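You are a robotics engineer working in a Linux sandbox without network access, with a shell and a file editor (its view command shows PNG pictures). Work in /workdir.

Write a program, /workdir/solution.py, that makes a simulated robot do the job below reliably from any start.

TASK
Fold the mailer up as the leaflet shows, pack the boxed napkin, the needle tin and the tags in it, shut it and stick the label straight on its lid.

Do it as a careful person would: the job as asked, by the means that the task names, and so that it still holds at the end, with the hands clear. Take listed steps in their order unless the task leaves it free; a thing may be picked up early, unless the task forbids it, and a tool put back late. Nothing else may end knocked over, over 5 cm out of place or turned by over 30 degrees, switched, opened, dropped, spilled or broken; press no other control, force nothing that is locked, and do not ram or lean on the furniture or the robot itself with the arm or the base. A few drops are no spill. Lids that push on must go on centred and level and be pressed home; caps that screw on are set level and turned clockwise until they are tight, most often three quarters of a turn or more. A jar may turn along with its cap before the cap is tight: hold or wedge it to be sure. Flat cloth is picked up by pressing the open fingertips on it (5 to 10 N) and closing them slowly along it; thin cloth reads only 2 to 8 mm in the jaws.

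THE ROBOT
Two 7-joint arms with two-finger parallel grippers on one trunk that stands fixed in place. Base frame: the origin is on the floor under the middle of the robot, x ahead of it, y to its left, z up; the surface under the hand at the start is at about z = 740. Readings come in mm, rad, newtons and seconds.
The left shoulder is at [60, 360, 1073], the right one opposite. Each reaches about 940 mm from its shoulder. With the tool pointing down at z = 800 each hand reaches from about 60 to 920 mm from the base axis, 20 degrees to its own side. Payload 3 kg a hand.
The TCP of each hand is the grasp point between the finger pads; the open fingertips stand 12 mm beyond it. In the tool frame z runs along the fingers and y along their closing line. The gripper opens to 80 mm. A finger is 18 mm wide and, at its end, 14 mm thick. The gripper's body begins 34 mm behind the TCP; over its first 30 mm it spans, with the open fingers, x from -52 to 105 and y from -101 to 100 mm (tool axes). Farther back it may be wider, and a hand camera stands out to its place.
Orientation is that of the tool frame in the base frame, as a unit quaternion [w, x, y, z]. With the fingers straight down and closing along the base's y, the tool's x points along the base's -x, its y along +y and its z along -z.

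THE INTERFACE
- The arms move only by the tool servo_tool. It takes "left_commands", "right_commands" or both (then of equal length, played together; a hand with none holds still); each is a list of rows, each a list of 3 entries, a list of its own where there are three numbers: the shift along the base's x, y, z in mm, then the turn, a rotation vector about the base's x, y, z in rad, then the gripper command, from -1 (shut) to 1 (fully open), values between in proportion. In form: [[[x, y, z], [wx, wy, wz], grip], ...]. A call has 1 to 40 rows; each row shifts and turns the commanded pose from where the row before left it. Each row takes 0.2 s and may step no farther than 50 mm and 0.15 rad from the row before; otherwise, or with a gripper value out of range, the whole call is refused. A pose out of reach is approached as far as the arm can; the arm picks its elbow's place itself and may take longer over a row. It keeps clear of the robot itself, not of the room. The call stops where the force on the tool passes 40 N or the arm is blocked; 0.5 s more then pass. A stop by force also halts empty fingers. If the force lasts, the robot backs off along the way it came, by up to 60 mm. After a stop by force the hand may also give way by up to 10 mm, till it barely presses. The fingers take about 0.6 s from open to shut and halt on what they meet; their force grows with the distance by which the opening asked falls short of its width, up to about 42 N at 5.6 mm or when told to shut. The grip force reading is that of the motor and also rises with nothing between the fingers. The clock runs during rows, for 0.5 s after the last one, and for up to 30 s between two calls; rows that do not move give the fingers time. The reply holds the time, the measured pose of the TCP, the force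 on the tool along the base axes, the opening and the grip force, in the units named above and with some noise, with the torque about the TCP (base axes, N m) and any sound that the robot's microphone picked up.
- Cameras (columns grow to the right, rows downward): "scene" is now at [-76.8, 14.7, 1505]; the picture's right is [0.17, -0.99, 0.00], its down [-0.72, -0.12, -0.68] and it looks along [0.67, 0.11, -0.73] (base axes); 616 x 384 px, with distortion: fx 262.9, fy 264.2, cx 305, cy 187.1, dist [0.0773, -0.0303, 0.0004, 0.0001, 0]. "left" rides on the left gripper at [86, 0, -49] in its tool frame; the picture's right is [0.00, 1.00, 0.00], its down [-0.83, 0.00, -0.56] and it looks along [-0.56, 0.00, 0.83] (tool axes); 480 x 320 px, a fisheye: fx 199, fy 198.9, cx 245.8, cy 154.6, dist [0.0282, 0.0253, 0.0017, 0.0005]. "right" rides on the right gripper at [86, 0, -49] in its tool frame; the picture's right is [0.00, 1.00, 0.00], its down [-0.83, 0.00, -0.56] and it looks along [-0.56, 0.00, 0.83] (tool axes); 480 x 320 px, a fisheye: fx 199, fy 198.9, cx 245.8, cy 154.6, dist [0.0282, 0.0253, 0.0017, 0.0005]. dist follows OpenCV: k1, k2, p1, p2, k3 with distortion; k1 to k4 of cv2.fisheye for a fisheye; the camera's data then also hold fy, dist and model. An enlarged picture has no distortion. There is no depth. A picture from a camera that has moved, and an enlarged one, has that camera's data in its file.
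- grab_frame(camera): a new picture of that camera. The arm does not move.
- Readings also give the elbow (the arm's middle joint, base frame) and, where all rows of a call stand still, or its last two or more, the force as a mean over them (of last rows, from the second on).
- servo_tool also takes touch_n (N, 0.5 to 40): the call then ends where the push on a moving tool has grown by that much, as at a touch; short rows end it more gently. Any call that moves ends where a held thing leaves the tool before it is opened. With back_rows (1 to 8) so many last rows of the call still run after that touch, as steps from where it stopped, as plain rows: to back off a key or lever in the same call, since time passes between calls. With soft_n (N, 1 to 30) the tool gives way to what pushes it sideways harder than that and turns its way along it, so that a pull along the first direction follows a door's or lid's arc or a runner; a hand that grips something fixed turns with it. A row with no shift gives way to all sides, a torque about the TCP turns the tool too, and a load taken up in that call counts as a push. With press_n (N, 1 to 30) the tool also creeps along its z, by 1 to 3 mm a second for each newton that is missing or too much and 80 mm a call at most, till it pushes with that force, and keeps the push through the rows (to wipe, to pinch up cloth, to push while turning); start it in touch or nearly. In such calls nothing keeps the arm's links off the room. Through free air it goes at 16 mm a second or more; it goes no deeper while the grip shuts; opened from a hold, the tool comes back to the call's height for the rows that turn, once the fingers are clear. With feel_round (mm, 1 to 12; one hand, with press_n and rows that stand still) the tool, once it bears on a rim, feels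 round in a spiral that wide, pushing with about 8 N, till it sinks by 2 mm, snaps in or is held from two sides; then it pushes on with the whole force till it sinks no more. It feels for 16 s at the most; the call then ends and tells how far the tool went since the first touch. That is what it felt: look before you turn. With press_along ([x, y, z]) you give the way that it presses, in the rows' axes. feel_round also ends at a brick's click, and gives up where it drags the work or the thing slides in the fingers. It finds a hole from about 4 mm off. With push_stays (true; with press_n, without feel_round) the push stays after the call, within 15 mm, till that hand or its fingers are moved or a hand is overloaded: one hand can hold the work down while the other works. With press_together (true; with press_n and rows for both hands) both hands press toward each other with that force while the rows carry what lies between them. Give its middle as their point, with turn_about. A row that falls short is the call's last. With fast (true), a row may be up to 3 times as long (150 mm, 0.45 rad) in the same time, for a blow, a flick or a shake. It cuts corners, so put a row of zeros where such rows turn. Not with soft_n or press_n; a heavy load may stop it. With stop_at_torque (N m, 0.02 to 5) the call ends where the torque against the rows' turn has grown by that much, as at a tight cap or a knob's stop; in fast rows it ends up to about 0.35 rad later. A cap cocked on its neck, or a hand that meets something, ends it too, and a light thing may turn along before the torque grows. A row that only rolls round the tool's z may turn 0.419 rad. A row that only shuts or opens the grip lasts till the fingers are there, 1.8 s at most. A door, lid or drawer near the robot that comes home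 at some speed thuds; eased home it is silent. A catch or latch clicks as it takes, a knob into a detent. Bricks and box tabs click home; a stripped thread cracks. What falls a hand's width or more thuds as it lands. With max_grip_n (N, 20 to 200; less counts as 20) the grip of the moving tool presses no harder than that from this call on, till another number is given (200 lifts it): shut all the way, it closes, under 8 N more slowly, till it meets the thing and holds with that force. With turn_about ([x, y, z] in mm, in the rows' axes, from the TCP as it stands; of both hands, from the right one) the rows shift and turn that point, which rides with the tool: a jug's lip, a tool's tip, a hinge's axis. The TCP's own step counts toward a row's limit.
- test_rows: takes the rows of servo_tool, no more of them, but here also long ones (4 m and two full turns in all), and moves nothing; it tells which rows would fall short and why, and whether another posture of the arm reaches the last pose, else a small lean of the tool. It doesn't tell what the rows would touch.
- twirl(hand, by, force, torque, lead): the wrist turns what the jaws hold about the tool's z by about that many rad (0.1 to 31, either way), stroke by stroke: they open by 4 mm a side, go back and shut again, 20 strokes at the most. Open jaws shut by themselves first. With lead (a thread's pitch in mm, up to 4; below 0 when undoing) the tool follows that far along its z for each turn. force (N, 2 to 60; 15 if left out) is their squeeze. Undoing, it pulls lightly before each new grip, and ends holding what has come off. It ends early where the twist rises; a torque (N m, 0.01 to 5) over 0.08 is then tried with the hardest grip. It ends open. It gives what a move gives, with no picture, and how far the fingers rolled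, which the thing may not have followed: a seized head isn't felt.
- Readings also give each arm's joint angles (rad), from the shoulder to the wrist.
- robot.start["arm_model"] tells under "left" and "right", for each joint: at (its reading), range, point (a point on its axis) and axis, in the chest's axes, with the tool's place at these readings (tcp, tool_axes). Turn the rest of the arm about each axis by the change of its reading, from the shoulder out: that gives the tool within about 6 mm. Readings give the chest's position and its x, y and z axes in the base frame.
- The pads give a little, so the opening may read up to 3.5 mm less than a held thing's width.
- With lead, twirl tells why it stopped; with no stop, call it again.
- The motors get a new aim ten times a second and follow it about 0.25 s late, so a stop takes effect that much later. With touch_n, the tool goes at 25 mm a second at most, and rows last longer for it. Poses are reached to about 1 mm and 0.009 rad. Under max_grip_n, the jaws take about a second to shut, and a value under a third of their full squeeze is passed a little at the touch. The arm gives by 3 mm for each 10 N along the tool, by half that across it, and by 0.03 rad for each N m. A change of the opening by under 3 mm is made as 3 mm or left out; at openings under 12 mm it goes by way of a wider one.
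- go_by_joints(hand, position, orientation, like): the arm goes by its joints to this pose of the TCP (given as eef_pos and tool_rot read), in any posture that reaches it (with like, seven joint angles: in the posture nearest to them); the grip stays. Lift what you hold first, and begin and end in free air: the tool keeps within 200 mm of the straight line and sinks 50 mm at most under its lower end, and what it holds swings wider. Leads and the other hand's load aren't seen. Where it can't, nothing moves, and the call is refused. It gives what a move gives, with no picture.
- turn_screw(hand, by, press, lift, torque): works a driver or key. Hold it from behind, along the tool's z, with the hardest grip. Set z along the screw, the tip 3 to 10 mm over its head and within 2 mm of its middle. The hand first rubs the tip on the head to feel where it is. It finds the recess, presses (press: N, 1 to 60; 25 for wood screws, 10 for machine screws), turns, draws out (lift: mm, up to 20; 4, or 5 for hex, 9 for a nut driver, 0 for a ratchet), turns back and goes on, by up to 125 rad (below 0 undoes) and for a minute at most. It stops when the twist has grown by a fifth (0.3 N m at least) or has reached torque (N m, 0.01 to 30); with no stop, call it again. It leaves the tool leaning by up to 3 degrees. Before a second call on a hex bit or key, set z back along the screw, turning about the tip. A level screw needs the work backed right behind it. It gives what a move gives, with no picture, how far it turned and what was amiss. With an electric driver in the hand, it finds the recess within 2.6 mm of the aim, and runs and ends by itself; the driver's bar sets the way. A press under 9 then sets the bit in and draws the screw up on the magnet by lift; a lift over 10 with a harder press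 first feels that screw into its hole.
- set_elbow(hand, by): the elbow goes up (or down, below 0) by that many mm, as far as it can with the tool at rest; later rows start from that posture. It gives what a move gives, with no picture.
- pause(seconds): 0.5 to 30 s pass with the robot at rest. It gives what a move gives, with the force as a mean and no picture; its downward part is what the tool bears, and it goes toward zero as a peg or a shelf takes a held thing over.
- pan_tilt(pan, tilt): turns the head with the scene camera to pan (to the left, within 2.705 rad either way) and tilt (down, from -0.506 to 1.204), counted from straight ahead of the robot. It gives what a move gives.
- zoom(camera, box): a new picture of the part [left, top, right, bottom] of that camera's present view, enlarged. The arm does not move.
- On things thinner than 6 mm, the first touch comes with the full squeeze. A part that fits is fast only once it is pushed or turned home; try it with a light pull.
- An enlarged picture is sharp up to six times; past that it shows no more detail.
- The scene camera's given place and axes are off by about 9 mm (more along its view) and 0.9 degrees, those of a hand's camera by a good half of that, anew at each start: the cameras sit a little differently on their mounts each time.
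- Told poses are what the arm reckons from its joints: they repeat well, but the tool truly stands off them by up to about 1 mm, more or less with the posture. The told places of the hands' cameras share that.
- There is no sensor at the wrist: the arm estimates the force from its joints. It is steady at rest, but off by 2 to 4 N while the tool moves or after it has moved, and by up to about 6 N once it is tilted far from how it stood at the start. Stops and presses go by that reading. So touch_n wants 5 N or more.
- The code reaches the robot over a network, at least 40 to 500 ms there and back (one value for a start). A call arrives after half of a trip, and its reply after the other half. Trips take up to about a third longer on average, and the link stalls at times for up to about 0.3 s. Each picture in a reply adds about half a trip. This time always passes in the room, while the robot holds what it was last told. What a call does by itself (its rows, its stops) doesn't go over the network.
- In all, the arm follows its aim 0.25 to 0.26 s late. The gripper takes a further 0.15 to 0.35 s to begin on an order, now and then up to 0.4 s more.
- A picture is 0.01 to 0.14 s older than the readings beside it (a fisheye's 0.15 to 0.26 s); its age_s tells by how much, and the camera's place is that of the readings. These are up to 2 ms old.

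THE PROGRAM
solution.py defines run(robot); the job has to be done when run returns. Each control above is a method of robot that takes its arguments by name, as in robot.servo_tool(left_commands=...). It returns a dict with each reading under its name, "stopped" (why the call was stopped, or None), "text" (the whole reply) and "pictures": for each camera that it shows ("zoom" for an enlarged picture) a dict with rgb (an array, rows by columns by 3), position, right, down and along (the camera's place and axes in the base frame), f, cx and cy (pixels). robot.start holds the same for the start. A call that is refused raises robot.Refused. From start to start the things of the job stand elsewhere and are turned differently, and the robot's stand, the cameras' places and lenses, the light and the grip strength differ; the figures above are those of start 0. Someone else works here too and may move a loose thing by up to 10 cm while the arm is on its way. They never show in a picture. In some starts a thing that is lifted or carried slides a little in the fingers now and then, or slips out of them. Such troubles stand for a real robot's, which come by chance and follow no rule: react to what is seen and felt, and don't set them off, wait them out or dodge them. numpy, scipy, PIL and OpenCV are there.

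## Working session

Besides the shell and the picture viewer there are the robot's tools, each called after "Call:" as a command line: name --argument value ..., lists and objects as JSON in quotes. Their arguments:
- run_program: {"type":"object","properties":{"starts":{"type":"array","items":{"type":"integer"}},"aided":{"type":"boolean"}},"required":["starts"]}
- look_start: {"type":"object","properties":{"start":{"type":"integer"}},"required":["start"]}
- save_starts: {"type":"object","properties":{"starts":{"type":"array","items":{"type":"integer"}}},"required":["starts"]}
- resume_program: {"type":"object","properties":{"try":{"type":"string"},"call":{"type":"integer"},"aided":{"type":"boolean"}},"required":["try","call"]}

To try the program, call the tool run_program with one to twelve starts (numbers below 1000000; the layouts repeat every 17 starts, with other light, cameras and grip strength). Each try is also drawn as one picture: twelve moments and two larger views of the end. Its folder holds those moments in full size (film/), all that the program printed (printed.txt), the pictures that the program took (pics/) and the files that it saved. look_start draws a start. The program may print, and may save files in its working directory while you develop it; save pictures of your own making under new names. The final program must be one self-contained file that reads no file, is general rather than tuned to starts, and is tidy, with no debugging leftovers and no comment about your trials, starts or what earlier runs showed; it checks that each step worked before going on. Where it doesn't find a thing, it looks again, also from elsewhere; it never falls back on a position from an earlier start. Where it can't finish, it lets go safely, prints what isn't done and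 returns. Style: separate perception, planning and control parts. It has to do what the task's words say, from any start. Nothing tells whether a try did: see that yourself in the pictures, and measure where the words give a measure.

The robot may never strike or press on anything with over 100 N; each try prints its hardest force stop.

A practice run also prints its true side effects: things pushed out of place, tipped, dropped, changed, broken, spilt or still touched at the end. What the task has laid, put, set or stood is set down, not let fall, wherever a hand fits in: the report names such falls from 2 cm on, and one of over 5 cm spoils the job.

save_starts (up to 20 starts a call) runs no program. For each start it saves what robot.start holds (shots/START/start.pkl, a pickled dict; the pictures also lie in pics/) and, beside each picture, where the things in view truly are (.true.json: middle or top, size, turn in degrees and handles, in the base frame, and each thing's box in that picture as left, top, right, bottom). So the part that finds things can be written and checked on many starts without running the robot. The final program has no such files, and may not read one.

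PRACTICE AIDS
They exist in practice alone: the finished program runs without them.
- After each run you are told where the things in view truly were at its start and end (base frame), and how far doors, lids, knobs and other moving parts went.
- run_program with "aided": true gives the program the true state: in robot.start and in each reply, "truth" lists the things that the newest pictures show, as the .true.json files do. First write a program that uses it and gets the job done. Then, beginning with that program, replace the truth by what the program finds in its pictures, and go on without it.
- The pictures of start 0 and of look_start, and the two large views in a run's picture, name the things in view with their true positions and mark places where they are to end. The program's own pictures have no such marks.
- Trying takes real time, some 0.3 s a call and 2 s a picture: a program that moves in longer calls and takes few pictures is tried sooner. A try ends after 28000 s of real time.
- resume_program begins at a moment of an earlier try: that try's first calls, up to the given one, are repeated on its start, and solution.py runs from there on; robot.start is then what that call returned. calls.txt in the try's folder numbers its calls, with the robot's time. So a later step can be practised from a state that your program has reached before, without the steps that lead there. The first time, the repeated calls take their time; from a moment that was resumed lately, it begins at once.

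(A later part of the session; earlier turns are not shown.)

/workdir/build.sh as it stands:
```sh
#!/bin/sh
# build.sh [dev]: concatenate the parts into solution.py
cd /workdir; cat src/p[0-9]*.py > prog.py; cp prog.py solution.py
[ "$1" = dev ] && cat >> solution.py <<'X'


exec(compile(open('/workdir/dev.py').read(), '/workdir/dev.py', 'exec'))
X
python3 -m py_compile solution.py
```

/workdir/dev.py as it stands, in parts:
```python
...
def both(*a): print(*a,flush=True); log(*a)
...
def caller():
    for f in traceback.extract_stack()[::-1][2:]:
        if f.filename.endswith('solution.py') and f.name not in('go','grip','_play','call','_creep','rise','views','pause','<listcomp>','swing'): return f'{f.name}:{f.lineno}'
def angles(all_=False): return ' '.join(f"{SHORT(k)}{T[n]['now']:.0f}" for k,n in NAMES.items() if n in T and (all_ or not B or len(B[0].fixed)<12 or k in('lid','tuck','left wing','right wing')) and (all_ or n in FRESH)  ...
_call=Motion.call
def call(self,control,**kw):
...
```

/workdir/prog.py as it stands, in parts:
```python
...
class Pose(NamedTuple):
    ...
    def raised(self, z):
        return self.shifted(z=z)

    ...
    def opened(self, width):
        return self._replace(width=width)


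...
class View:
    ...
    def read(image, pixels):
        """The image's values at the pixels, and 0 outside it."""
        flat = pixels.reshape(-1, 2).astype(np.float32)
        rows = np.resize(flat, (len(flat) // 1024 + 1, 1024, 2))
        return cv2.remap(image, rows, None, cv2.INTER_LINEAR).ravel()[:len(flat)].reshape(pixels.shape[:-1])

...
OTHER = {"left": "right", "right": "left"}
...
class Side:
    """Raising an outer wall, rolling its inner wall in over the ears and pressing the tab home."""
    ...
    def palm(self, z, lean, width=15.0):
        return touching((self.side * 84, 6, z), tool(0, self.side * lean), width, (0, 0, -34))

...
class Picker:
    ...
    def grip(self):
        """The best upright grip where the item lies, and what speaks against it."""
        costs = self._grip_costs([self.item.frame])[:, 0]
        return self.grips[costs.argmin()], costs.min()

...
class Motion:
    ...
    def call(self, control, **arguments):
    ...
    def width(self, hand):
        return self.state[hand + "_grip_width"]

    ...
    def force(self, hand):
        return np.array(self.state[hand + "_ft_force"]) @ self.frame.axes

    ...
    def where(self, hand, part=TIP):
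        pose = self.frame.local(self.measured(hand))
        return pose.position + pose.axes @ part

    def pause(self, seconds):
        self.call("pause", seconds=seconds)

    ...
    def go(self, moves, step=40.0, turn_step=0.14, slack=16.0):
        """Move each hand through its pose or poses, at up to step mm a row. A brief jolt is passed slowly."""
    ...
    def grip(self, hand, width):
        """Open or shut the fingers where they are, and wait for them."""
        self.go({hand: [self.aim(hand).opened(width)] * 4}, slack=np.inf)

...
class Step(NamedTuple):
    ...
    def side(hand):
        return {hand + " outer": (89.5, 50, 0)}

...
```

```bash
cd /workdir && cat src/p2_perception.py
```

```text
# =============================================================================
# Perception
# =============================================================================

TEAL, WOOD = 0.12, -0.065
WOOD_COLOUR = np.array([1.25, 1.0, 0.75])
MOUNT_SPREAD = np.array([6, 6, 10, 0.6, 0.6, 0.6])


class Camera:
    """What is learnt about a camera: its colour gains and the errors of its told place and tilt."""

    def __init__(self, picture):
        self.gains, self.errors = np.ones(3), np.zeros(6)
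        view = View(self, picture)
        pixels = view.project(grid(np.arange(480, 900, 10), np.arange(-550, 600, 10), [TABLE_Z]))
        colours = np.stack([view.read(channel, pixels) for channel in view.channels], -1)
        colours = colours[colours.sum(1) > 120]
        if len(colours) > 100:
            shares = colours / colours.mean(1, keepdims=True)
            warmth = shares[:, 0] - shares[:, 2]
            self.gains = WOOD_COLOUR / np.median(shares[warmth > np.percentile(warmth, 55)], 0)


class View:
    """A picture with its colour maps. An enlarged picture names the whole one that it is a part of."""

    def __init__(self, camera, picture, whole=None):
        self.camera, self.picture, self.place = camera, picture, np.array(picture["position"])
        self.axes = np.array([picture["right"], picture["down"], picture["along"]])
        self.carrier = self.axes if whole is None else whole.axes
        self.channels = red, green, blue = cv2.split((picture["rgb"] * camera.gains).astype(np.float32))
        self.shape = red.shape
        self.light = (red + green + blue) / 3
        self.cyan = (green + blue) / 2 - red
        total = cv2.GaussianBlur(3 * self.light, (0, 0), 0.7) + 12
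        self.teal = cv2.GaussianBlur(self.cyan, (0, 0), 0.7) / total
        self.yellow = cv2.GaussianBlur((red + green) / 2 - blue, (0, 0), 0.7) / total

    @property
    def position(self):
        return self.place + self.camera.errors[:3] @ self.carrier

    def onto(self, origin, axes):
        """The same picture, as if the plane with this origin and these axes were the table."""
        view = copy.copy(self)
        view.place = (self.place - origin) @ axes + BASE.origin
        view.axes, view.carrier = self.axes @ axes, self.carrier @ axes
        return view

    def project(self, points):
        tilt = turn(self.camera.errors[3:] @ self.carrier, 1.0)
        x, y, z = np.moveaxis((np.asarray(points, float) - self.position) @ (tilt @ self.axes.T), -1, 0)
        lens = self.picture
        if lens.get("model") == "fisheye":
            radius = np.maximum(np.hypot(x, y), 1e-9)
            angle = np.minimum(np.arctan2(radius, z), 1.7)
            scale = angle * np.polyval([*lens["dist"][3::-1], 1], angle ** 2) / radius
            a, b = x * scale, y * scale
        else:
            a, b = (np.clip(v / np.maximum(z, 1.0), -1.5, 1.5) for v in (x, y))
            if lens.get("dist") is not None:
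                k1, k2, p1, p2, k3 = lens["dist"]
                r2 = a * a + b * b
                scale = np.polyval([k3, k2, k1, 1], r2)
                a, b = (a * scale + 2 * p1 * a * b + p2 * (r2 + 2 * a * a),
                        b * scale + 2 * p2 * a * b + p1 * (r2 + 2 * b * b))
        return np.stack([a, b], -1) * (lens["f"], lens.get("fy", lens["f"])) + (lens["cx"], lens["cy"])

    def scale(self, points):
        """Pixels to a millimetre at the points."""
        return self.picture["f"] / np.linalg.norm(points - self.position, axis=-1)

    @staticmethod
    def read(image, pixels):
        """The image's values at the pixels, and 0 outside it."""
        flat = pixels.reshape(-1, 2).astype(np.float32)
        rows = np.resize(flat, (len(flat) // 1024 + 1, 1024, 2))
        return cv2.remap(image, rows, None, cv2.INTER_LINEAR).ravel()[:len(flat)].reshape(pixels.shape[:-1])

    def cover(self, polygons):
        """A mask of the pixels that polygons in space cover."""
        mask = np.zeros(self.shape, np.float32)
        for polygon in polygons:
            cv2.fillPoly(mask, [np.round(self.project(polygon) * 16).astype(np.int32)], 1.0, shift=4)
        return mask

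    def verdict(self, points):
        """1 where the card's colour shows at the points, -1 for the table's, else 0."""
        teal = self.read(self.teal, self.project(points))
        return (teal > TEAL) * 1.0 - (teal < WOOD)


class Outline:
    """The mailer's silhouette as one view ought to show it, matched with the edges that it does show."""

    def __init__(self, view, frame, folds, reach):
        mailer = Mailer(folds)
        faces = np.array([frame.to_base(mailer.rim(height=k * Mailer.CARD / 2)) for k in (-1, 1)])
        pixels = view.project(faces)
        middle = view.project(frame.to_base(mailer.rim()))
        ahead = mailer.points(Mailer.OWNER, Mailer.RIM + Mailer.OUTWARD[:, ::-1] * (1, -1))
        normal = unit(view.project(frame.to_base(ahead)) - middle)[:, ::-1] * (1, -1)
        outward = view.project(frame.to_base(mailer.rim(outside=1.0))) - middle
        normal *= np.sign((normal * outward).sum(1))[:, None]
        face = (pixels * normal).sum(-1).argmax(0)
        pixels = pixels[face, np.arange(len(face))]
        scale = view.scale(faces[0])
        cover = view.cover(rim[Mailer.OWNER == k] for rim in faces for k in range(len(Mailer.PANELS)))

        def beside(image, steps):
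            return view.read(image, pixels[:, None] + normal[:, None] * steps[..., None])

        margin = np.maximum(3.0, 3.5 * scale)[:, None]
        free = beside(cover, margin * (0.7, 1.5)).max(1) < 0.5
        inner, outer = beside(view.teal, margin * (-1, 1)).T
        self.wrong = free & ((inner < WOOD) & (beside(cover, -1.5 * margin)[:, 0] > 0.5) | (outer > TEAL))
        self.right = free & (inner > TEAL) & (outer < WOOD)

        span = int(reach * scale.max()) + 6
        steps = np.arange(-span, span + 1.0)[None]
        teal, cyan = beside(view.teal, steps), beside(view.cyan, steps)
        edge = ((teal[:, :-7] > TEAL) & (teal[:, 1:-6] > TEAL) & (teal[:, 6:-1] < WOOD) & (teal[:, 7:] < WOOD)
                & (cyan[:, 3:-4] + cyan[:, 3:-4] >= cyan[:, :-7] + cyan[:, 7:])
                & (cyan[:, 4:-3] + cyan[:, 4:-3] < cyan[:, :-7] + cyan[:, 7:]))
        first = np.where(edge, np.abs(steps[:, 3:-4] + 0.5), np.inf).argmin(1)
        window = np.take_along_axis(cyan, first[:, None] + np.arange(8), 1)
        high, low = window[:, :2].mean(1), window[:, 6:].mean(1)
        gap = steps[0, first] + 1.6 + (window[:, 2:6] - low[:, None]).sum(1) / np.maximum(high - low, 1.0)
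        self.found = free & edge.any(1) & (np.abs(gap) < reach * scale + 1.0)

        self.view, self.normal = view, normal[self.found]
        self.height = ((face - 0.5) * Mailer.CARD)[self.found]
        self.edge = ((pixels * normal).sum(1) + gap)[self.found]
        self.noise = np.hypot(0.35, 0.5 * scale[self.found])

    def errors(self, frame, mailer):
        points = mailer.points(Mailer.OWNER[self.found], Mailer.RIM[self.found], self.height)
        return ((self.view.project(frame.to_base(points)) * self.normal).sum(1) - self.edge) / self.noise


class Sighting(NamedTuple):
    """The mailer as it was seen: how many outline points agree, and the share that do not."""

    frame: Frame
    folds: dict
    support: int
    misfit: float

    @property
    def trusted(self):
        return self.support >= 25 and self.misfit < 0.2


def fit_mailer(views, frame, folds, loose=None, calibrate=(), reaches=(14, 9, 5, 3)):
    """Fit the mailer's place to the views, and with it the folds in loose (name: spread) and some cameras' errors."""
    loose = loose or {}
    prior = np.array([*frame, *(folds.get(name, 0.0) for name in loose), *np.zeros(6 * len(calibrate))])
    spread = np.array([8, 8, 3, *loose.values(), *np.tile(MOUNT_SPREAD, len(calibrate))])
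    guess = np.concatenate([prior[:3 + len(loose)], *(camera.errors for camera in calibrate)])

    def unpack(values):
        for camera, errors in zip(calibrate, values[3 + len(loose):].reshape(-1, 6)):
            camera.errors = errors
        return Frame(*values[:3]), {**folds, **dict(zip(loose, values[3:]))}

    def residuals(values, outlines, tolerance):
        place, angles = unpack(values)
        mailer = Mailer(angles)
        seen = np.concatenate([outline.errors(place, mailer) for outline in outlines])
        return np.concatenate([tolerance * np.arcsinh(seen / tolerance), (values - prior) / spread])

    for reach in reaches:
        outlines = [Outline(view, *unpack(guess), reach) for view in views]
        guess = least_squares(residuals, guess, args=(outlines, reach / 3), x_scale=spread, max_nfev=6).x
    place, angles = unpack(guess)
    outlines = [Outline(view, place, angles, reaches[-1]) for view in views]
    right, wrong = sum(o.right.sum() for o in outlines), sum(o.wrong.sum() for o in outlines)
    return Sighting(place, angles, right, wrong / max(right + wrong, 1))


def panels(frame, folds, outside=0.0):
    """The outlines of the mailer's panels in space."""
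    rim = frame.to_base(Mailer(folds).rim(outside))
    return [rim[Mailer.OWNER == k] for k in range(len(Mailer.PANELS))]


def agreement(views, frame, folds):
    """Pixels of card less pixels of table under the mailer's silhouette."""
    polygons = panels(frame, folds)
    return sum((view.cover(polygons) * ((view.teal > TEAL) * 1.0 - (view.teal < WOOD))).sum() for view in views)


def search_mailer(views, folds, frames):
    """The row of frames that best puts the mailer's outline between teal and table."""
    mailer = Mailer(folds)
    inside, outside = mailer.rim(outside=-9.0)[::4], mailer.rim(outside=12.0)[::2]
    score = np.zeros(len(frames))
    for view in views:
        typical = Frame(*np.median(frames, 0))
        cover = view.cover(panels(typical, folds))
        around = outside[view.read(cover, view.project(typical.to_base(outside))) < 0.5]
        for part in np.array_split(np.arange(len(frames)), len(frames) // 2000 + 1):
            score[part] += view.verdict(to_base_all(frames[part], inside)).mean(1)
            score[part] -= view.verdict(to_base_all(frames[part], around)).sum(1) / max(len(around), 1)
    return Frame(*frames[score.argmax()])


def find_blank(view):
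    """The flat blank anywhere on the table, or None."""
    cells = grid(np.arange(250, 1050, 10), np.arange(-600, 750, 10), [TABLE_Z])
    teal = (view.verdict(cells) > 0).reshape(80, -1).astype(np.uint8)
    count, _, stats, centres = cv2.connectedComponentsWithStats(cv2.erode(teal, np.ones((5, 5))))
    if count < 2:
        return None
    column, row = centres[1 + stats[1:, cv2.CC_STAT_AREA].argmax()]
    near = np.arange(-108, 109, 12)
    coarse = search_mailer([view], {}, grid(250 + 10 * row + near, -600 + 10 * column + near, np.arange(-180, 180, 6)))
    sighting = fit_mailer([view], coarse, {}, reaches=(25, 18, 12, 8))
    return sighting.frame if sighting.support >= 60 and sighting.misfit < 0.35 else None


def likeness(view, name):
    """For each pixel, from -1 to 1: does it look like that thing?"""
    wood = view.light[(view.teal < WOOD) & (view.yellow > 0.08)]
    light = view.light / (np.percentile(wood, 70) if len(wood) > 200 else np.percentile(view.light, 80))
    pale = [(0.06 - view.yellow) / 0.03, (view.teal + 0.07) / 0.03]
    signs = {"board": [(view.teal + 0.04) / 0.04],
             "feeder": [(0.5 - light) / 0.1, (0.1 - view.teal) / 0.03, (0.03 - view.yellow) / 0.03],
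             "tags": [(view.yellow - 0.175) / 0.035],
             "needle tin": [(view.teal - 0.105) / 0.04],
             "boxed napkin": [(0.014 - view.teal) / 0.02, (light - 0.5) / 0.1, *pale],
             "label": [(0.07 - view.teal) / 0.05, (light - 0.72) / 0.25, *pale]}[name]
    return np.clip(np.min(signs, 0), -1, 1).astype(np.float32)


def block_scores(view, image, block, frames, bands):
    """For each row of frames, from -1 to 1: how well the block's silhouette fits the image."""
    rim, outward = rim_samples(Block(BASE, *block[1:]).corners()[[0, 2, 6, 4], :2], max(block.length / 10, 2 * bands[0]))
    edge = to_base_all(frames, np.column_stack([rim, np.full(len(rim), block.top)]))
    out = to_base_all(frames, np.column_stack([rim + outward, np.full(len(rim), block.top)])) - edge
    edge[..., 2] -= (((view.position - edge) * out).sum(-1) > 0) * (block.top - block.bottom)
    pixels = view.project(edge)
    across = view.project(edge + out) - pixels
    steps = [view.read(image, pixels - band * across) - view.read(image, pixels + band * across) for band in bands]
    return np.mean(steps, (0, 2)) / 2


def find_block(views, name, block, span=12.0, turns=8.0, ignored=()):
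    """The block at its best place within span and turns of where it was, and how well it fits there.

    What shows within the ignored polygons is taken for something else. Of the tin, only the lid is coloured.
    """
    images = [np.minimum(likeness(view, name), 1 - 2 * view.cover(ignored)) for view in views]
    bottom, block = block.bottom, block._replace(bottom=block.top - 2) if name == "needle tin" else block
    step = min(block.width / 6, max(span / 4, 1.5))
    while True:
        turn_step = np.degrees(step / (0.5 * max(block.length, block.width)))
        shifts = step * np.arange(-np.ceil(span / step), np.ceil(span / step) + 1)
        frames = block.frame + grid(shifts, shifts, np.linspace(-turns, turns, 1 + 2 * round(turns / turn_step)))
        bands = (max(1.0, step), max(2.5, 2 * step))
        scores = np.concatenate([np.mean([block_scores(view, image, block, part, bands)
                                          for view, image in zip(views, images)], 0)
                                 for part in np.array_split(frames, len(frames) // 4000 + 1)])
        block = block._replace(frame=Frame(*frames[scores.argmax()]))
        if step < 0.6:
            scores = [block_scores(view, image, block, [block.frame], (3.0, 5.0)) for view, image in zip(views, images)]
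            return block._replace(bottom=bottom), np.mean(scores)
        span, turns, step = 1.5 * step, min(turns, 1.5 * turn_step), step / 2.5


def find_board(view):
    """The order board, with its y toward the feeder, or None."""
    frames = grid(np.arange(380, 900, 14), np.arange(-450, 60, 14), np.arange(-180, 180, 10))
    patches = (("feeder", 1, grid((-44, 44), (52, 95, 140), [FEEDER_TOP])),
               ("feeder", 1, grid((-20, 20), (108, 140), [FEEDER_TOP])),
               ("label", 1, grid((-12, 12), (28, 50, 72), [FEEDER_TOP])),
               ("board", 1, grid((-80, 0, 80), (-145, -90), [BOARD_TOP])),
               ("board", -1, grid((-115, 115), (-170, -100), [0])))
    scores = sum(sign * view.read(likeness(view, name), view.project(to_base_all(frames, points))).mean(1)
                 for name, sign, points in patches)
    board = Block(Frame(*frames[scores.argmax()]), 190.0, 320.0, 0.0, BOARD_TOP)
    board, score = find_block([view], "board", board, span=24, turns=12)
    return board if scores.max() > 2.5 and score > 0.4 else None


class Room:
    """A map of the table: its front edge, and how far each spot is from walls and things other than the job's."""

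    CELL, CORNER, SIZE = 8.0, np.array([200.0, -900.0]), (120, 205)

    def __init__(self, scene, views, blank, board):
        cells = grid(*(self.CORNER[k] + self.CELL * np.arange(self.SIZE[k]) for k in (0, 1)), [TABLE_Z])
        x, y = cells[:, :2].T.reshape(2, *self.SIZE)
        near_blank = cv2.dilate(self._paint(blank.to_base(Mailer({}).rim()), Mailer.OWNER), np.ones((5, 5))) > 0
        near_board = board.distance(cells).reshape(self.SIZE) < 30
        lit = scene.read(scene.light * (scene.teal < WOOD), scene.project(cells)).reshape(self.SIZE)
        profile = np.percentile(lit[:, np.abs(y[0]) < 560], 70, axis=1)
        self.edge = x[np.argmax(profile > 0.78 * np.median(profile[40:70])), 0]
        wood = np.any([view.verdict(cells) < 0 for view in views], 0).reshape(self.SIZE)
        taken = ~(wood | near_blank | near_board)
        first = np.argmax(x[:, 0] > self.edge + 30)
        taken[:first] = taken[first] & (y[0] < -400)
        taken = cv2.morphologyEx(taken.astype(np.uint8), cv2.MORPH_OPEN, np.ones((4, 4)))
        labels = cv2.connectedComponents(taken)[1]
        tall = (taken > 0) & np.isin(labels, np.concatenate([labels[-1], labels[:, 0]]))
        self._to_any, self._to_tall = self._distances(taken > 0), self._distances(tall)

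    def _paint(self, points, owners):
        mask = np.zeros(self.SIZE, np.uint8)
        for owner in set(owners):
            cv2.fillPoly(mask, [np.round(self._cells(points[owners == owner])).astype(np.int32)], 1)
        return mask

    def _cells(self, points):
        return ((points[..., :2] - self.CORNER) / self.CELL)[..., ::-1]

    def _distances(self, mask):
        outside, inside = (cv2.distanceTransform(part.astype(np.uint8), cv2.DIST_L2, 5) for part in (~mask, mask))
        return (outside - inside - 0.5) * self.CELL

    def clearance(self, points):
        cells = np.clip(self._cells(points), 0, np.array(self.SIZE[::-1]) - 1)
        over_flat_things = np.maximum(View.read(self._to_any, cells), 3 * (points[..., 2] - TABLE_Z - 10))
        return np.minimum(View.read(self._to_tall, cells), over_flat_things)
```

```bash
cd /workdir && python3 - <<'E'
s=open('dev.py').read()
s=s.replace("return f'{f.name}:{f.lineno}'\ndef angles","return f'{f.name}:{f.lineno}'\n    return 'exp'\ndef angles")
open('dev.py','w').write(s)
E
grep -n "return 'exp'" dev.py; ./build.sh dev; ls runs | tail -5; cat L.sh S.sh
```

```text
15:    return 'exp'
088_start10
089_start0
089_start10
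090_start10
091_start10
#!/bin/sh
# L.sh run from_step [n lines] [width]
awk -v s="$2" '$0 ~ "==== begin "s {p=1} p' /workdir/runs/$1*/log.txt | grep -v '^  swing' | sed -e 's/  */ /g' | head -${3:-60} | cut -c1-${4:-190}
#!/bin/sh
# S.sh run: sighting errors by step
cat /workdir/runs/$1*/log.txt | python3 -c "
import sys,re
o=''
for l in sys.stdin:
    if l.startswith('==== begin'): print(o); o=l.split()[2][:12]+':'
    m=re.search(r'SEE \S+ (\d+) \S+ sup (\d+) mis (\S+) err\[\s*(\S+)\s+(\S+)\s*\] yaw(\S+)',l)
    if m: o+=' %sv%s(%.0f,%.0f,%s)'%(m[1],m[2],float(m[4]),float(m[5]),m[6])
print(o)"
```

Call:
resume_program --try "090_start10" --call 528 --aided true

```text
start 10: the program ran to its end; ended at 922 s after 24 calls; force stops 0; side effects: mailer front is still touched; mailer right side is still touched; mailer right inner is still touched; mailer right roll is still touched; picture: runs/092_start10/film.png
truly, at the start (base frame, mm): mailer middle [453.0, 136.0, 741.0], turned -86.0 degrees; boxed napkin middle [512.0, -239.0, 754.0], turned -173.0 degrees; mailer inside top [457.0, 136.0, 743.0], turned -86.0 degrees; needle tin middle [553.0, -155.0, 754.0], turned -180.0 degrees; tags middle [457.0, -163.0, 754.0], turned -171.0 degrees; label middle [521.0, -334.0, 821.0], turned -175.0 degrees; mailer back wall middle [537.0, 142.0, 741.0], turned to -0.0 degrees (shut 90.0, open 0.0); mailer lid middle [619.0, 149.0, 741.0], turned to -0.0 degrees (shut 90.0, open 0.0); label feeder middle [525.0, -379.0, 783.0], turned -175.0 degrees; mailer left lid wing middle [611.0, 249.0, 741.0], turned to 0.0 degrees (shut 90.0, open 0.0); mailer left back ear middle [527.0, 250.0, 741.0], turned to 0.0 degrees (shut 90.0, open 0.0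); mailer right lid wing middle [626.0, 48.0, 741.0], turned to 0.0 degrees (shut 90.0, open 0.0); mailer right back ear middle [544.0, 35.0, 741.0], turned to 0.0 degrees (shut 90.0, open 0.0); mailer tuck flap middle [698.0, 155.0, 741.0], turned to -0.0 degrees (shut 90.0, open 0.0); mailer left outer wall middle [444.0, 257.0, 741.0], turned to -0.0 degrees (shut 90.0, open 0.0); mailer right outer wall middle [462.0, 15.0, 741.0], turned to -0.0 degrees (shut 90.0, open 0.0)
truly, at the end (base frame, mm): mailer middle [521.0, 210.0, 741.0], turned -89.0 degrees; boxed napkin middle [512.0, -239.0, 754.0], turned -173.0 degrees; mailer inside top [525.0, 210.0, 743.0], turned -89.0 degrees; needle tin middle [553.0, -155.0, 754.0], turned -180.0 degrees; tags middle [457.0, -163.0, 754.0], turned -171.0 degrees; label middle [521.0, -334.0, 821.0], turned -175.0 degrees; mailer right inner wall middle [522.0, 133.0, 777.0], turned to 92.7 degrees (shut 90.0, open 0.0); mailer right outer wall middle [522.0, 121.0, 774.0], turned to 89.2 degrees (shut 90.0, open 0.0); mailer right wall top middle [522.0, 124.0, 807.0], turned to 77.6 degrees (shut 90.0, open 0.0); mailer right front ear middle [494.0, 125.0, 772.0], turned to 89.4 degrees (shut 90.0, open 0.0); mailer left front ear middle [491.0, 295.0, 772.0], turned to 89.5 degrees (shut 90.0, open 0.0); mailer front wall middle [470.0, 209.0, 774.0], turned to 90.6 degrees (shut 90.0, open 0.0); mailer left wall top middle [520.0, 295.0, 806.0], turned to 92.5 degrees (shut 90.0, open 0.0); mailer left inner wall middle [520.0, 292.0, 775.0], turned to 86.9 degrees (shut 90.0, open 0.0); mailer left outer wall middle [520.0, 299.0, 774.0], turned to 89.6 degrees (shut 90.0, open 0.0); mailer left back ear middle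 [549.0, 296.0, 773.0], turned to 89.4 degrees (shut 90.0, open 0.0)
truly, parts that move: mailer back wall turns from 90 (shut) to 0 (open) degrees: -0 at the start, -0 to -0 on the way, -0 at the end; mailer lid turns from 90 (shut) to 0 (open) degrees: -0 at the start, -0 to -0 on the way, -0 at the end; mailer left lid wing turns from 90 (shut) to 0 (open) degrees: 0 at the start, 0 to 0 on the way, 0 at the end; mailer left back ear turns from 90 (shut) to 0 (open) degrees: 0 at the start, 0 to 89.4 on the way, 89.4 at the end; mailer right lid wing turns from 90 (shut) to 0 (open) degrees: 0 at the start, 0 to 0 on the way, 0 at the end; mailer right back ear turns from 90 (shut) to 0 (open) degrees: 0 at the start, 0 to 0 on the way, 0 at the end; mailer tuck flap turns from 90 (shut) to 0 (open) degrees: -0 at the start, -0 to -0 on the way, -0 at the end; mailer left outer wall turns from 90 (shut) to 0 (open) degrees: -0 at the start, -0 to 89.6 on the way, 89.6 at the end
start F (-6,0,2) w20.7 gf13 c 0 B89 ro89 rt96 ri66
shut F (-8,-4,6) w19.8 gf20 c 0 B89 ro89 rt91 ri73
70 F (-5,-7,16) w19.3 gf19 c 0 B89 ro89 rt90 ri75
67 F (-2,-9,22) w19.3 gf18 c 0 B89 ro89 rt89 ri76
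64 F (-1,-11,27) w19.1 gf18 c 0 B89 ro90 rt86 ri79
61 F (0,-12,30) w19.1 gf18 c 0 B89 ro90 rt84 ri81
58 F (0,-9,33) w19.3 gf18 c 0 B89 ro90 rt85 ri81
back F (-3,-7,26) w19.1 gf18 c 0 B89 ro90 rt84 ri82
open F (-2,-1,0) w16.8 gf4 c 0 B89 ro89 rt78 ri91
59 F (-9,-2,16) w18.4 gf7 c 0 B89 ro89 rt78 ri92
56 F (-6,-4,22) w18.4 gf7 c 0 B89 ro89 rt78 ri93
end F91 B89 L-88 T66 lo90 lt92 li87 lfe90 lbe89 lw90 ro89 rt78 ri93 rfe89 rbe89 rw94
```

```bash
cd /workdir && ./L.sh 090_start10 right_side 75 200 | tail -55; sed -n 520,530p runs/090_start10/calls.txt | cut -c1-200
```

```text
 _roll_in:1915 t904 r at(79,5,30) lag(-3,-1,1) F(-6,0,2) w21 | F91 lo90 lt92 li87 lfe90 ro89 rt96 ri66 rfe89 rbe89
 _press_tab:1920 t909 r at(83,5,32) lag(-7,-1,7) F(-10,-3,12) w22 | F91 lo90 lt92 li87 lfe90 ro89 rt90 ri74 rfe89 rbe89
 _press_tab:1925 t910 r at(83,5,32) lag(-7,-1,8) F(-10,-4,14) w22 | F91 lo90 lt92 li87 lfe90 ro89 rt90 ri74 rfe89 rbe89
 _press_tab:1925 t911 r at(84,5,32) lag(-7,-1,12) F(-7,-7,22) w22 | F91 lo90 lt92 li87 lfe90 ro89 rt89 ri76 rfe89 rbe89
 _press_tab:1925 t913 r at(84,5,31) lag(-7,-1,15) F(-7,-7,27) w22 | F90 lo90 lt92 li87 lfe90 ro89 rt87 ri78 rfe90 rbe89
 _press_tab:1925 t914 r at(83,6,29) lag(-8,0,16) F(-5,-7,30) w22 | F90 lo90 lt92 li87 lfe90 ro89 rt87 ri79 rfe90 rbe89
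 _press_tab:1926 t916 r at(84,6,29) lag(-4,0,4) F(-5,2,8) w19 | F90 lo90 lt92 li87 lfe90 ro89 rt80 ri89 rfe89 rbe89
 _press_tab:1920 t920 r at(86,5,28) lag(-6,-1,3) F(-9,0,4) w18 | F91 lo90 lt92 li87 lfe90 ro89 rt74 ri98 rfe89 rbe89
 _press_tab:1925 t921 r at(86,5,28) lag(-5,-1,4) F(-6,-3,8) w18 | F91 lo90 lt92 li87 lfe90 ro89 rt73 ri100 rfe89 rbe89
 _press_tab:1925 t922 r at(86,5,26) lag(-6,-1,6) F(-6,-2,12) w18 | F91 lo90 lt92 li87 lfe90 ro89 rt73 ri100 rfe89 rbe89
 _press_tab:1925 t924 r at(86,6,24) lag(-5,-1,7) F(-5,-1,14) w18 | F91 lo90 lt92 li87 lfe90 ro89 rt73 ri100 rfe89 rbe89
 _press_tab:1925 t925 r at(86,6,24) lag(-5,0,10) F(-3,-3,20) w18 | F91 lo90 lt92 li87 lfe90 ro89 rt73 ri101 rfe89 rbe89
 _press_tab:1925 t926 r at(86,6,24) lag(-5,0,13) F(0,-6,26) w18 | F91 lo90 lt92 li87 lfe90 ro89 rt73 ri101 rfe89 rbe89
 _press_tab:1925 t927 r at(86,6,23) lag(-6,0,16) F(3,-8,33) w18 | F91 lo90 lt92 li87 lfe90 ro90 rt73 ri101 rfe89 rbe89
 _press_tab:1926 t929 r at(85,5,24) lag(-2,-1,0) F(-3,1,2) w16 | F91 lo90 lt92 li87 lfe90 ro89 rt72 ri101 rfe89 rbe89
 _side:1956 t932 r at(86,5,103) lag(-1,-1,-1) F(1,-1,-1) w26 | F91 lo90 lt92 li87 lfe90 lbe89 rt44 ri60 rfe89 rbe85
 let_go:1677 t934 l at(-47,-50,46) lag(1,1,3) F(1,-3,2) w40 | F91 lo90 lt92 li87 lfe90 lbe89 rt44 ri60 rfe89 rbe85
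 let_go:1678 t935 l at(-73,-50,80) lag(0,0,0) F(3,0,-1) w40 | F91 lo90 lt92 li87 lfe90 ro51 rt44 ri60 rfe89 rbe85
 confirm:1626 t937 l at(-74,-50,180) lag(-1,0,0) F(2,-2,-1) w40 r at(86,6,173) lag(-1,0,-2) F(-1,-1,1) w26 | lo90 lt92 li87 lfe90 ro51 rt44 ri60 rfe89 rbe85 rw90
 LIKE confirm:1629 right outer 51 true 51 {89.5: -5938, 51: 0}
 TROUBLE ('the right outer is not folded',) ['perform:2251', 'right_side:1967', '_side:1958', 'confirm:1630'] F91 B88 L-90 T66 lo90 lt92 li87 lfe90 lbe89 lw96 ro51 rt44 ri60 rfe89 rbe85 rw90
 withdraw:1683 t939 l at(-74,-50,181) lag(0,0,0) F(2,-2,-1) w40 r at(85,6,172) lag(-1,0,-1) F(0,-2,0) w26 | lo90 lt92 li87 lfe90 ro51 rt44 ri60 rfe89 rbe85 rw90
 hover:1494 t940 l at(-154,-50,181) lag(0,0,0) F(1,-1,2) w40 r at(166,4,172) lag(0,0,-1) F(-2,0,1) w26 | lo90 lt92 li87 lfe90 ro51 rt44 ri60 rfe89 rbe85 rw90
 hover:1500 t949 l at(-90,30,260) lag(1,0,0) F(2,0,1) w40 | B89 L-88 T66 lo90 lt92 li87 lfe90 lbe89 lw96 rw90
 SEE reassess:1640 2 (521,209,-89) sup 347 mis 0.04 err[-0.6 -0.1] yaw0.0 
 LIKE reassess:1642 right outer 50 true 51 {89.5: -2272, 50: 0, 0: -3244}
 SEE reassess:1640 2 (521,210,-89) sup 344 mis 0.04 err[-0.5 -0. ] yaw0.1 
 LIKE reassess:1642 right outer 50 true 51 {89.5: -2281, 50: 0, 0: -3247}
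 hover:1500 t959 r at(160,22,175) lag(0,0,0) F(-1,-2,-1) w50 l at(-82,-68,187) lag(-1,0,0) F(0,-2,1) w50 | lo90 lt92 li87 lfe90 ro51 rt44 ri60 rfe89 rbe85 rw90
 SEE see:1564 2 (521,210,-89) sup 360 mis 0.00 err[-0. 0.2] yaw0.1 ri70/60 rw93/90 rfe92/89 rbe92/85 ro51/51 rt34/44
 approach:1508 t961 r at(160,22,122) lag(0,0,-1) F(0,-2,2) w50 l at(-81,-68,120) lag(0,0,0) F(1,-2,2) w50 | F91 lo90 lt92 li87 lfe90 ro51 rt44 ri60 rbe85 rw90
 SEE see:1564 2 (521,210,-89) sup 280 mis 0.01 err[-0.3 0.3] yaw-0.1 ri60/60 rw93/90 rbe92/85 ro51/51 rt43/44
 approach:1510 t964 r at(160,22,97) lag(0,0,0) F(-1,-1,2) w50 l at(-81,-68,94) lag(0,0,-1) F(2,-1,2) w50 | F91 lo90 lt92 li87 lfe90 ro51 rt44 ri60 rbe85 rw90
 _side:1936 t965 l at(-48,-59,46) lag(0,0,0) F(2,1,2) w50 | F91 lo90 lt92 li87 lfe90 lbe89 ro51 rt44 ri60 rbe85
 _side:1937 t967 l at(-48,-51,46) lag(0,0,0) F(2,-2,3) w3 | F91 lo90 lt92 li87 lfe90 lbe89 ro50 rt44 ri60 rbe85
 pinch:1672 t968 l at(-48,-51,46) lag(0,0,0) F(3,-2,2) w3 | F91 lo90 lt92 li87 lfe90 lbe89 ro50 rt44 ri60 rbe85
 _side:1939 t969 l at(-48,-51,46) lag(0,0,3) F(3,-3,11) w3 | F91 lo90 lt92 li87 lfe90 lbe89 ro50 rt44 ri60 rbe85
 _roll_in:1913 t980 r at(68,6,30) lag(1,0,0) F(-1,-2,1) w45 | F91 lo90 lt92 li87 lfe90 ro87 rt66 ri74 rfe89 rbe89
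 _roll_in:1915 t982 r at(81,5,29) lag(-1,-1,0) F(-5,-1,1) w16 | F91 lo90 lt92 li87 lfe90 ro89 rt78 ri92 rfe89 rbe89
 _press_tab:1920 t986 r at(86,5,29) lag(-5,-1,4) F(-12,-1,7) w18 | F91 lo90 lt92 li87 lfe90 ro89 rt74 ri98 rfe89 rbe89
 _press_tab:1925 t987 r at(86,5,29) lag(-5,-1,5) F(-10,-2,10) w18 | F91 lo90 lt92 li87 lfe90 ro89 rt74 ri98 rfe89 rbe89
 _press_tab:1925 t988 r at(86,5,27) lag(-5,-1,7) F(-9,-5,13) w18 | F91 lo90 lt92 li87 lfe90 ro89 rt74 ri99 rfe89 rbe89
 _press_tab:1925 t989 r at(86,6,25) lag(-5,-1,8) F(-8,-3,14) w18 | F91 lo90 lt92 li87 lfe90 ro89 rt74 ri99 rfe89 rbe89
 _press_tab:1925 t990 r at(86,6,24) lag(-5,0,10) F(-6,-5,20) w18 | F91 lo90 lt92 li87 lfe90 ro89 rt73 ri100 rfe89 rbe89
 _press_tab:1925 t991 r at(86,6,23) lag(-5,0,13) F(-3,-7,26) w18 | F91 lo90 lt92 li87 lfe90 ro89 rt73 ri100 rfe89 rbe89
 _press_tab:1925 t992 r at(86,6,23) lag(-5,0,16) F(-1,-7,32) w18 | F91 lo90 lt92 li87 lfe90 ro89 rt73 ri100 rfe89 rbe89
 _press_tab:1926 t995 r at(86,5,24) lag(-2,-1,0) F(-6,0,1) w17 | F91 lo90 lt92 li87 lfe90 ro89 rt72 ri101 rfe89 rbe89
 ! _press_tab:1920 ['stopped in row 7 (right hand): the held thing left the tool; the commanded pose is now the measured one']
 STOP _press_tab:1920 stopped in row 7 (right hand): the held thing left the tool; the comma
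 _press_tab:1920 t1002 r at(87,5,26) lag(-4,-1,1) F(-8,-1,1) w17 | F91 lo90 lt92 li87 lfe90 ro90 rt71 ri104 rfe90 rbe89
 _press_tab:1925 t1003 r at(87,5,26) lag(-4,-1,2) F(-8,-1,1) w17 | F91 lo90 lt92 li87 lfe90 ro90 rt71 ri104 rfe90 rbe89
 _press_tab:1925 t1004 r at(87,5,24) lag(-4,-1,4) F(-7,-3,6) w17 | F91 lo90 lt92 li87 lfe90 ro90 rt71 ri104 rfe90 rbe89
 _press_tab:1925 t1005 r at(87,5,24) lag(-4,-1,7) F(-4,-4,13) w16 | F91 lo90 lt92 li87 lfe90 ro90 rt71 ri104 rfe90 rbe89
 _press_tab:1925 t1006 r at(87,6,24) lag(-4,-1,10) F(-1,-7,20) w16 | F91 lo90 lt92 li87 lfe90 ro90 rt71 ri104 rfe90 rbe89
 _press_tab:1925 t1008 r at(87,6,24) lag(-4,0,13) F(1,-9,26) w16 | F91 lo90 lt92 li87 lfe90 ro90 rt71 ri104 rfe90 rbe89
520 873.0 s servo_tool
521 876.6 s servo_tool
522 885.1 s pause
523 887.7 s servo_tool
524 890.2 s servo_tool
525 892.4 s servo_tool
526 898.1 s servo_tool
527 901.5 s servo_tool
528 904.4 s servo_tool
529 908.8 s servo_tool
530 909.6 s servo_tool
```

```bash
cd /workdir && cat > x1.py <<'E'
hand=CFG['hand']; side=Side(hand); holder=OTHER[hand]
motion.aims[holder]=motion.aims[holder].opened(0).raised(-2); motion.aims[hand]=motion.aims[hand].opened(15)
def show(tag): motion.call('zoom',camera='scene',box=[150,100,450,300]); both(tag,'at',I(motion.where(hand)),'F',I(motion.force(hand)),'w%.1f'%motion.width(hand),'gf%.0f'%motion.state[hand+'_finger_force'],'c',motion.clicks,' '.join(a for a in angles(True).split() if a[0]=='B' or a[:2] in(hand[0]+'t',hand[0]+'i',hand[0]+'o')))
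show('start')
motion.go({hand:[side.palm(75,0,15)]},step=2)
motion.grip(hand,0); show('shut')
motion.pause(1); show('shut')
motion.go({hand:[side.palm(75,-4,0)]},step=1,turn_step=0.02); show('lean')
for w in (4,8):
    motion.grip(hand,w); show('open%d'%w)
for h in (70,67,64,61,58,56,54):
    if motion.force(hand)[2]>32 or motion.clicks: break
    motion.go({hand:side.palm(h,-4,8)},step=1,slack=25); show(h)
E
```

```text
(no output)
```

Call:
resume_program --try "090_start10" --call 528 --aided true

```text
start 10: the program ran to its end; ended at 917 s after 16 calls; force stops 0; side effects: mailer front is still touched; mailer right side is still touched; mailer right inner is still touched; picture: runs/093_start10/film.png
truly, at the start (base frame, mm): mailer middle [453.0, 136.0, 741.0], turned -86.0 degrees; boxed napkin middle [512.0, -239.0, 754.0], turned -173.0 degrees; mailer inside top [457.0, 136.0, 743.0], turned -86.0 degrees; needle tin middle [553.0, -155.0, 754.0], turned -180.0 degrees; tags middle [457.0, -163.0, 754.0], turned -171.0 degrees; label middle [521.0, -334.0, 821.0], turned -175.0 degrees; mailer back wall middle [537.0, 142.0, 741.0], turned to -0.0 degrees (shut 90.0, open 0.0); mailer lid middle [619.0, 149.0, 741.0], turned to -0.0 degrees (shut 90.0, open 0.0); label feeder middle [525.0, -379.0, 783.0], turned -175.0 degrees; mailer left lid wing middle [611.0, 249.0, 741.0], turned to 0.0 degrees (shut 90.0, open 0.0); mailer left back ear middle [527.0, 250.0, 741.0], turned to 0.0 degrees (shut 90.0, open 0.0); mailer right lid wing middle [626.0, 48.0, 741.0], turned to 0.0 degrees (shut 90.0, open 0.0); mailer right back ear middle [544.0, 35.0, 741.0], turned to 0.0 degrees (shut 90.0, open 0.0); mailer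 tuck flap middle [698.0, 155.0, 741.0], turned to -0.0 degrees (shut 90.0, open 0.0); mailer left outer wall middle [444.0, 257.0, 741.0], turned to -0.0 degrees (shut 90.0, open 0.0); mailer right outer wall middle [462.0, 15.0, 741.0], turned to -0.0 degrees (shut 90.0, open 0.0)
truly, at the end (base frame, mm): mailer middle [521.0, 211.0, 741.0], turned -89.0 degrees; boxed napkin middle [512.0, -239.0, 754.0], turned -173.0 degrees; mailer inside top [525.0, 211.0, 743.0], turned -89.0 degrees; needle tin middle [553.0, -155.0, 754.0], turned -180.0 degrees; tags middle [457.0, -163.0, 754.0], turned -171.0 degrees; label middle [521.0, -334.0, 821.0], turned -175.0 degrees; mailer right inner wall middle [522.0, 129.0, 776.0], turned to 99.8 degrees (shut 90.0, open 0.0); mailer right outer wall middle [522.0, 122.0, 774.0], turned to 89.7 degrees (shut 90.0, open 0.0); mailer right wall top middle [522.0, 126.0, 807.0], turned to 80.5 degrees (shut 90.0, open 0.0); mailer right front ear middle [494.0, 125.0, 772.0], turned to 89.5 degrees (shut 90.0, open 0.0); mailer left front ear middle [491.0, 295.0, 772.0], turned to 89.5 degrees (shut 90.0, open 0.0); mailer front wall middle [470.0, 210.0, 774.0], turned to 90.7 degrees (shut 90.0, open 0.0); mailer left wall top middle [519.0, 296.0, 806.0], turned to 92.5 degrees (shut 90.0, open 0.0); mailer left inner wall middle [519.0, 292.0, 775.0], turned to 86.9 degrees (shut 90.0, open 0.0); mailer left outer wall middle [519.0, 299.0, 774.0], turned to 89.6 degrees (shut 90.0, open 0.0); mailer left back ear middle [549.0, 296.0, 773.0], turned to 89.4 degrees (shut 90.0, open 0.0)
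truly, parts that move: mailer back wall turns from 90 (shut) to 0 (open) degrees: -0 at the start, -0 to -0 on the way, -0 at the end; mailer lid turns from 90 (shut) to 0 (open) degrees: -0 at the start, -0 to -0 on the way, -0 at the end; mailer left lid wing turns from 90 (shut) to 0 (open) degrees: 0 at the start, 0 to 0 on the way, 0 at the end; mailer left back ear turns from 90 (shut) to 0 (open) degrees: 0 at the start, 0 to 89.4 on the way, 89.4 at the end; mailer right lid wing turns from 90 (shut) to 0 (open) degrees: 0 at the start, 0 to 0 on the way, 0 at the end; mailer right back ear turns from 90 (shut) to 0 (open) degrees: 0 at the start, 0 to 0 on the way, 0 at the end; mailer tuck flap turns from 90 (shut) to 0 (open) degrees: -0 at the start, -0 to -0 on the way, -0 at the end; mailer left outer wall turns from 90 (shut) to 0 (open) degrees: -0 at the start, -0 to 89.6 on the way, 89.6 at the end
start at (80,5,30) F (-6,0,2) w20.7 gf13 c 0 B89 ro89 rt96 ri66
shut at (82,5,31) F (-9,-5,5) w20.0 gf20 c 0 B89 ro89 rt92 ri72
shut at (82,5,31) F (-8,-4,5) w19.6 gf19 c 0 B89 ro89 rt91 ri74
lean at (85,5,32) F (-9,-4,6) w17.9 gf15 c 0 B89 ro89 rt80 ri88
open4 at (85,6,32) F (1,-1,4) w9.7 gf14 c 0 B89 ro90 rt70 ri111
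open8 at (85,6,32) F (-1,-1,2) w9.9 gf5 c 0 B89 ro90 rt70 ri110
70 at (86,6,29) F (-6,-3,10) w10.3 gf6 c 1 B89 ro90 rt80 ri100
end F91 B89 L-88 T66 lo90 lt92 li87 lfe90 lbe89 lw90 ro90 rt80 ri100 rfe90 rbe89 rw94
```

```bash
cd /workdir && cat > x1.py <<'E'
hand=CFG['hand']; side=Side(hand); holder=OTHER[hand]
motion.aims[holder]=motion.aims[holder].opened(0).raised(-2); motion.aims[hand]=motion.aims[hand].opened(15)
def show(tag): motion.call('zoom',camera='scene',box=[150,100,450,300]); both(tag,'at',I(motion.where(hand)),'F',I(motion.force(hand)),'w%.1f'%motion.width(hand),'gf%.0f'%motion.state[hand+'_finger_force'],'c',motion.clicks,' '.join(a for a in angles(True).split() if a[0]=='B' or a[:2] in(hand[0]+'t',hand[0]+'i',hand[0]+'o')))
show('start')
for lean in (-2,-5,-2,-5):
    motion.go({hand:[side.palm(75,lean,0)]},step=1,turn_step=0.02); show('lean')
    motion.grip(hand,4); show('w4')
    if motion.width(hand)<11.5: break
motion.grip(hand,8); show('w8')
for h in (70,67,64,61,58,56,54):
    if motion.force(hand)[2]>32 : break
    motion.go({hand:side.palm(h,-3,8)},step=1,slack=25); show(h)
E
echo '{"exp":"x1.py","hand":"left"}' > cfg.json
```

```text
(no output)
```

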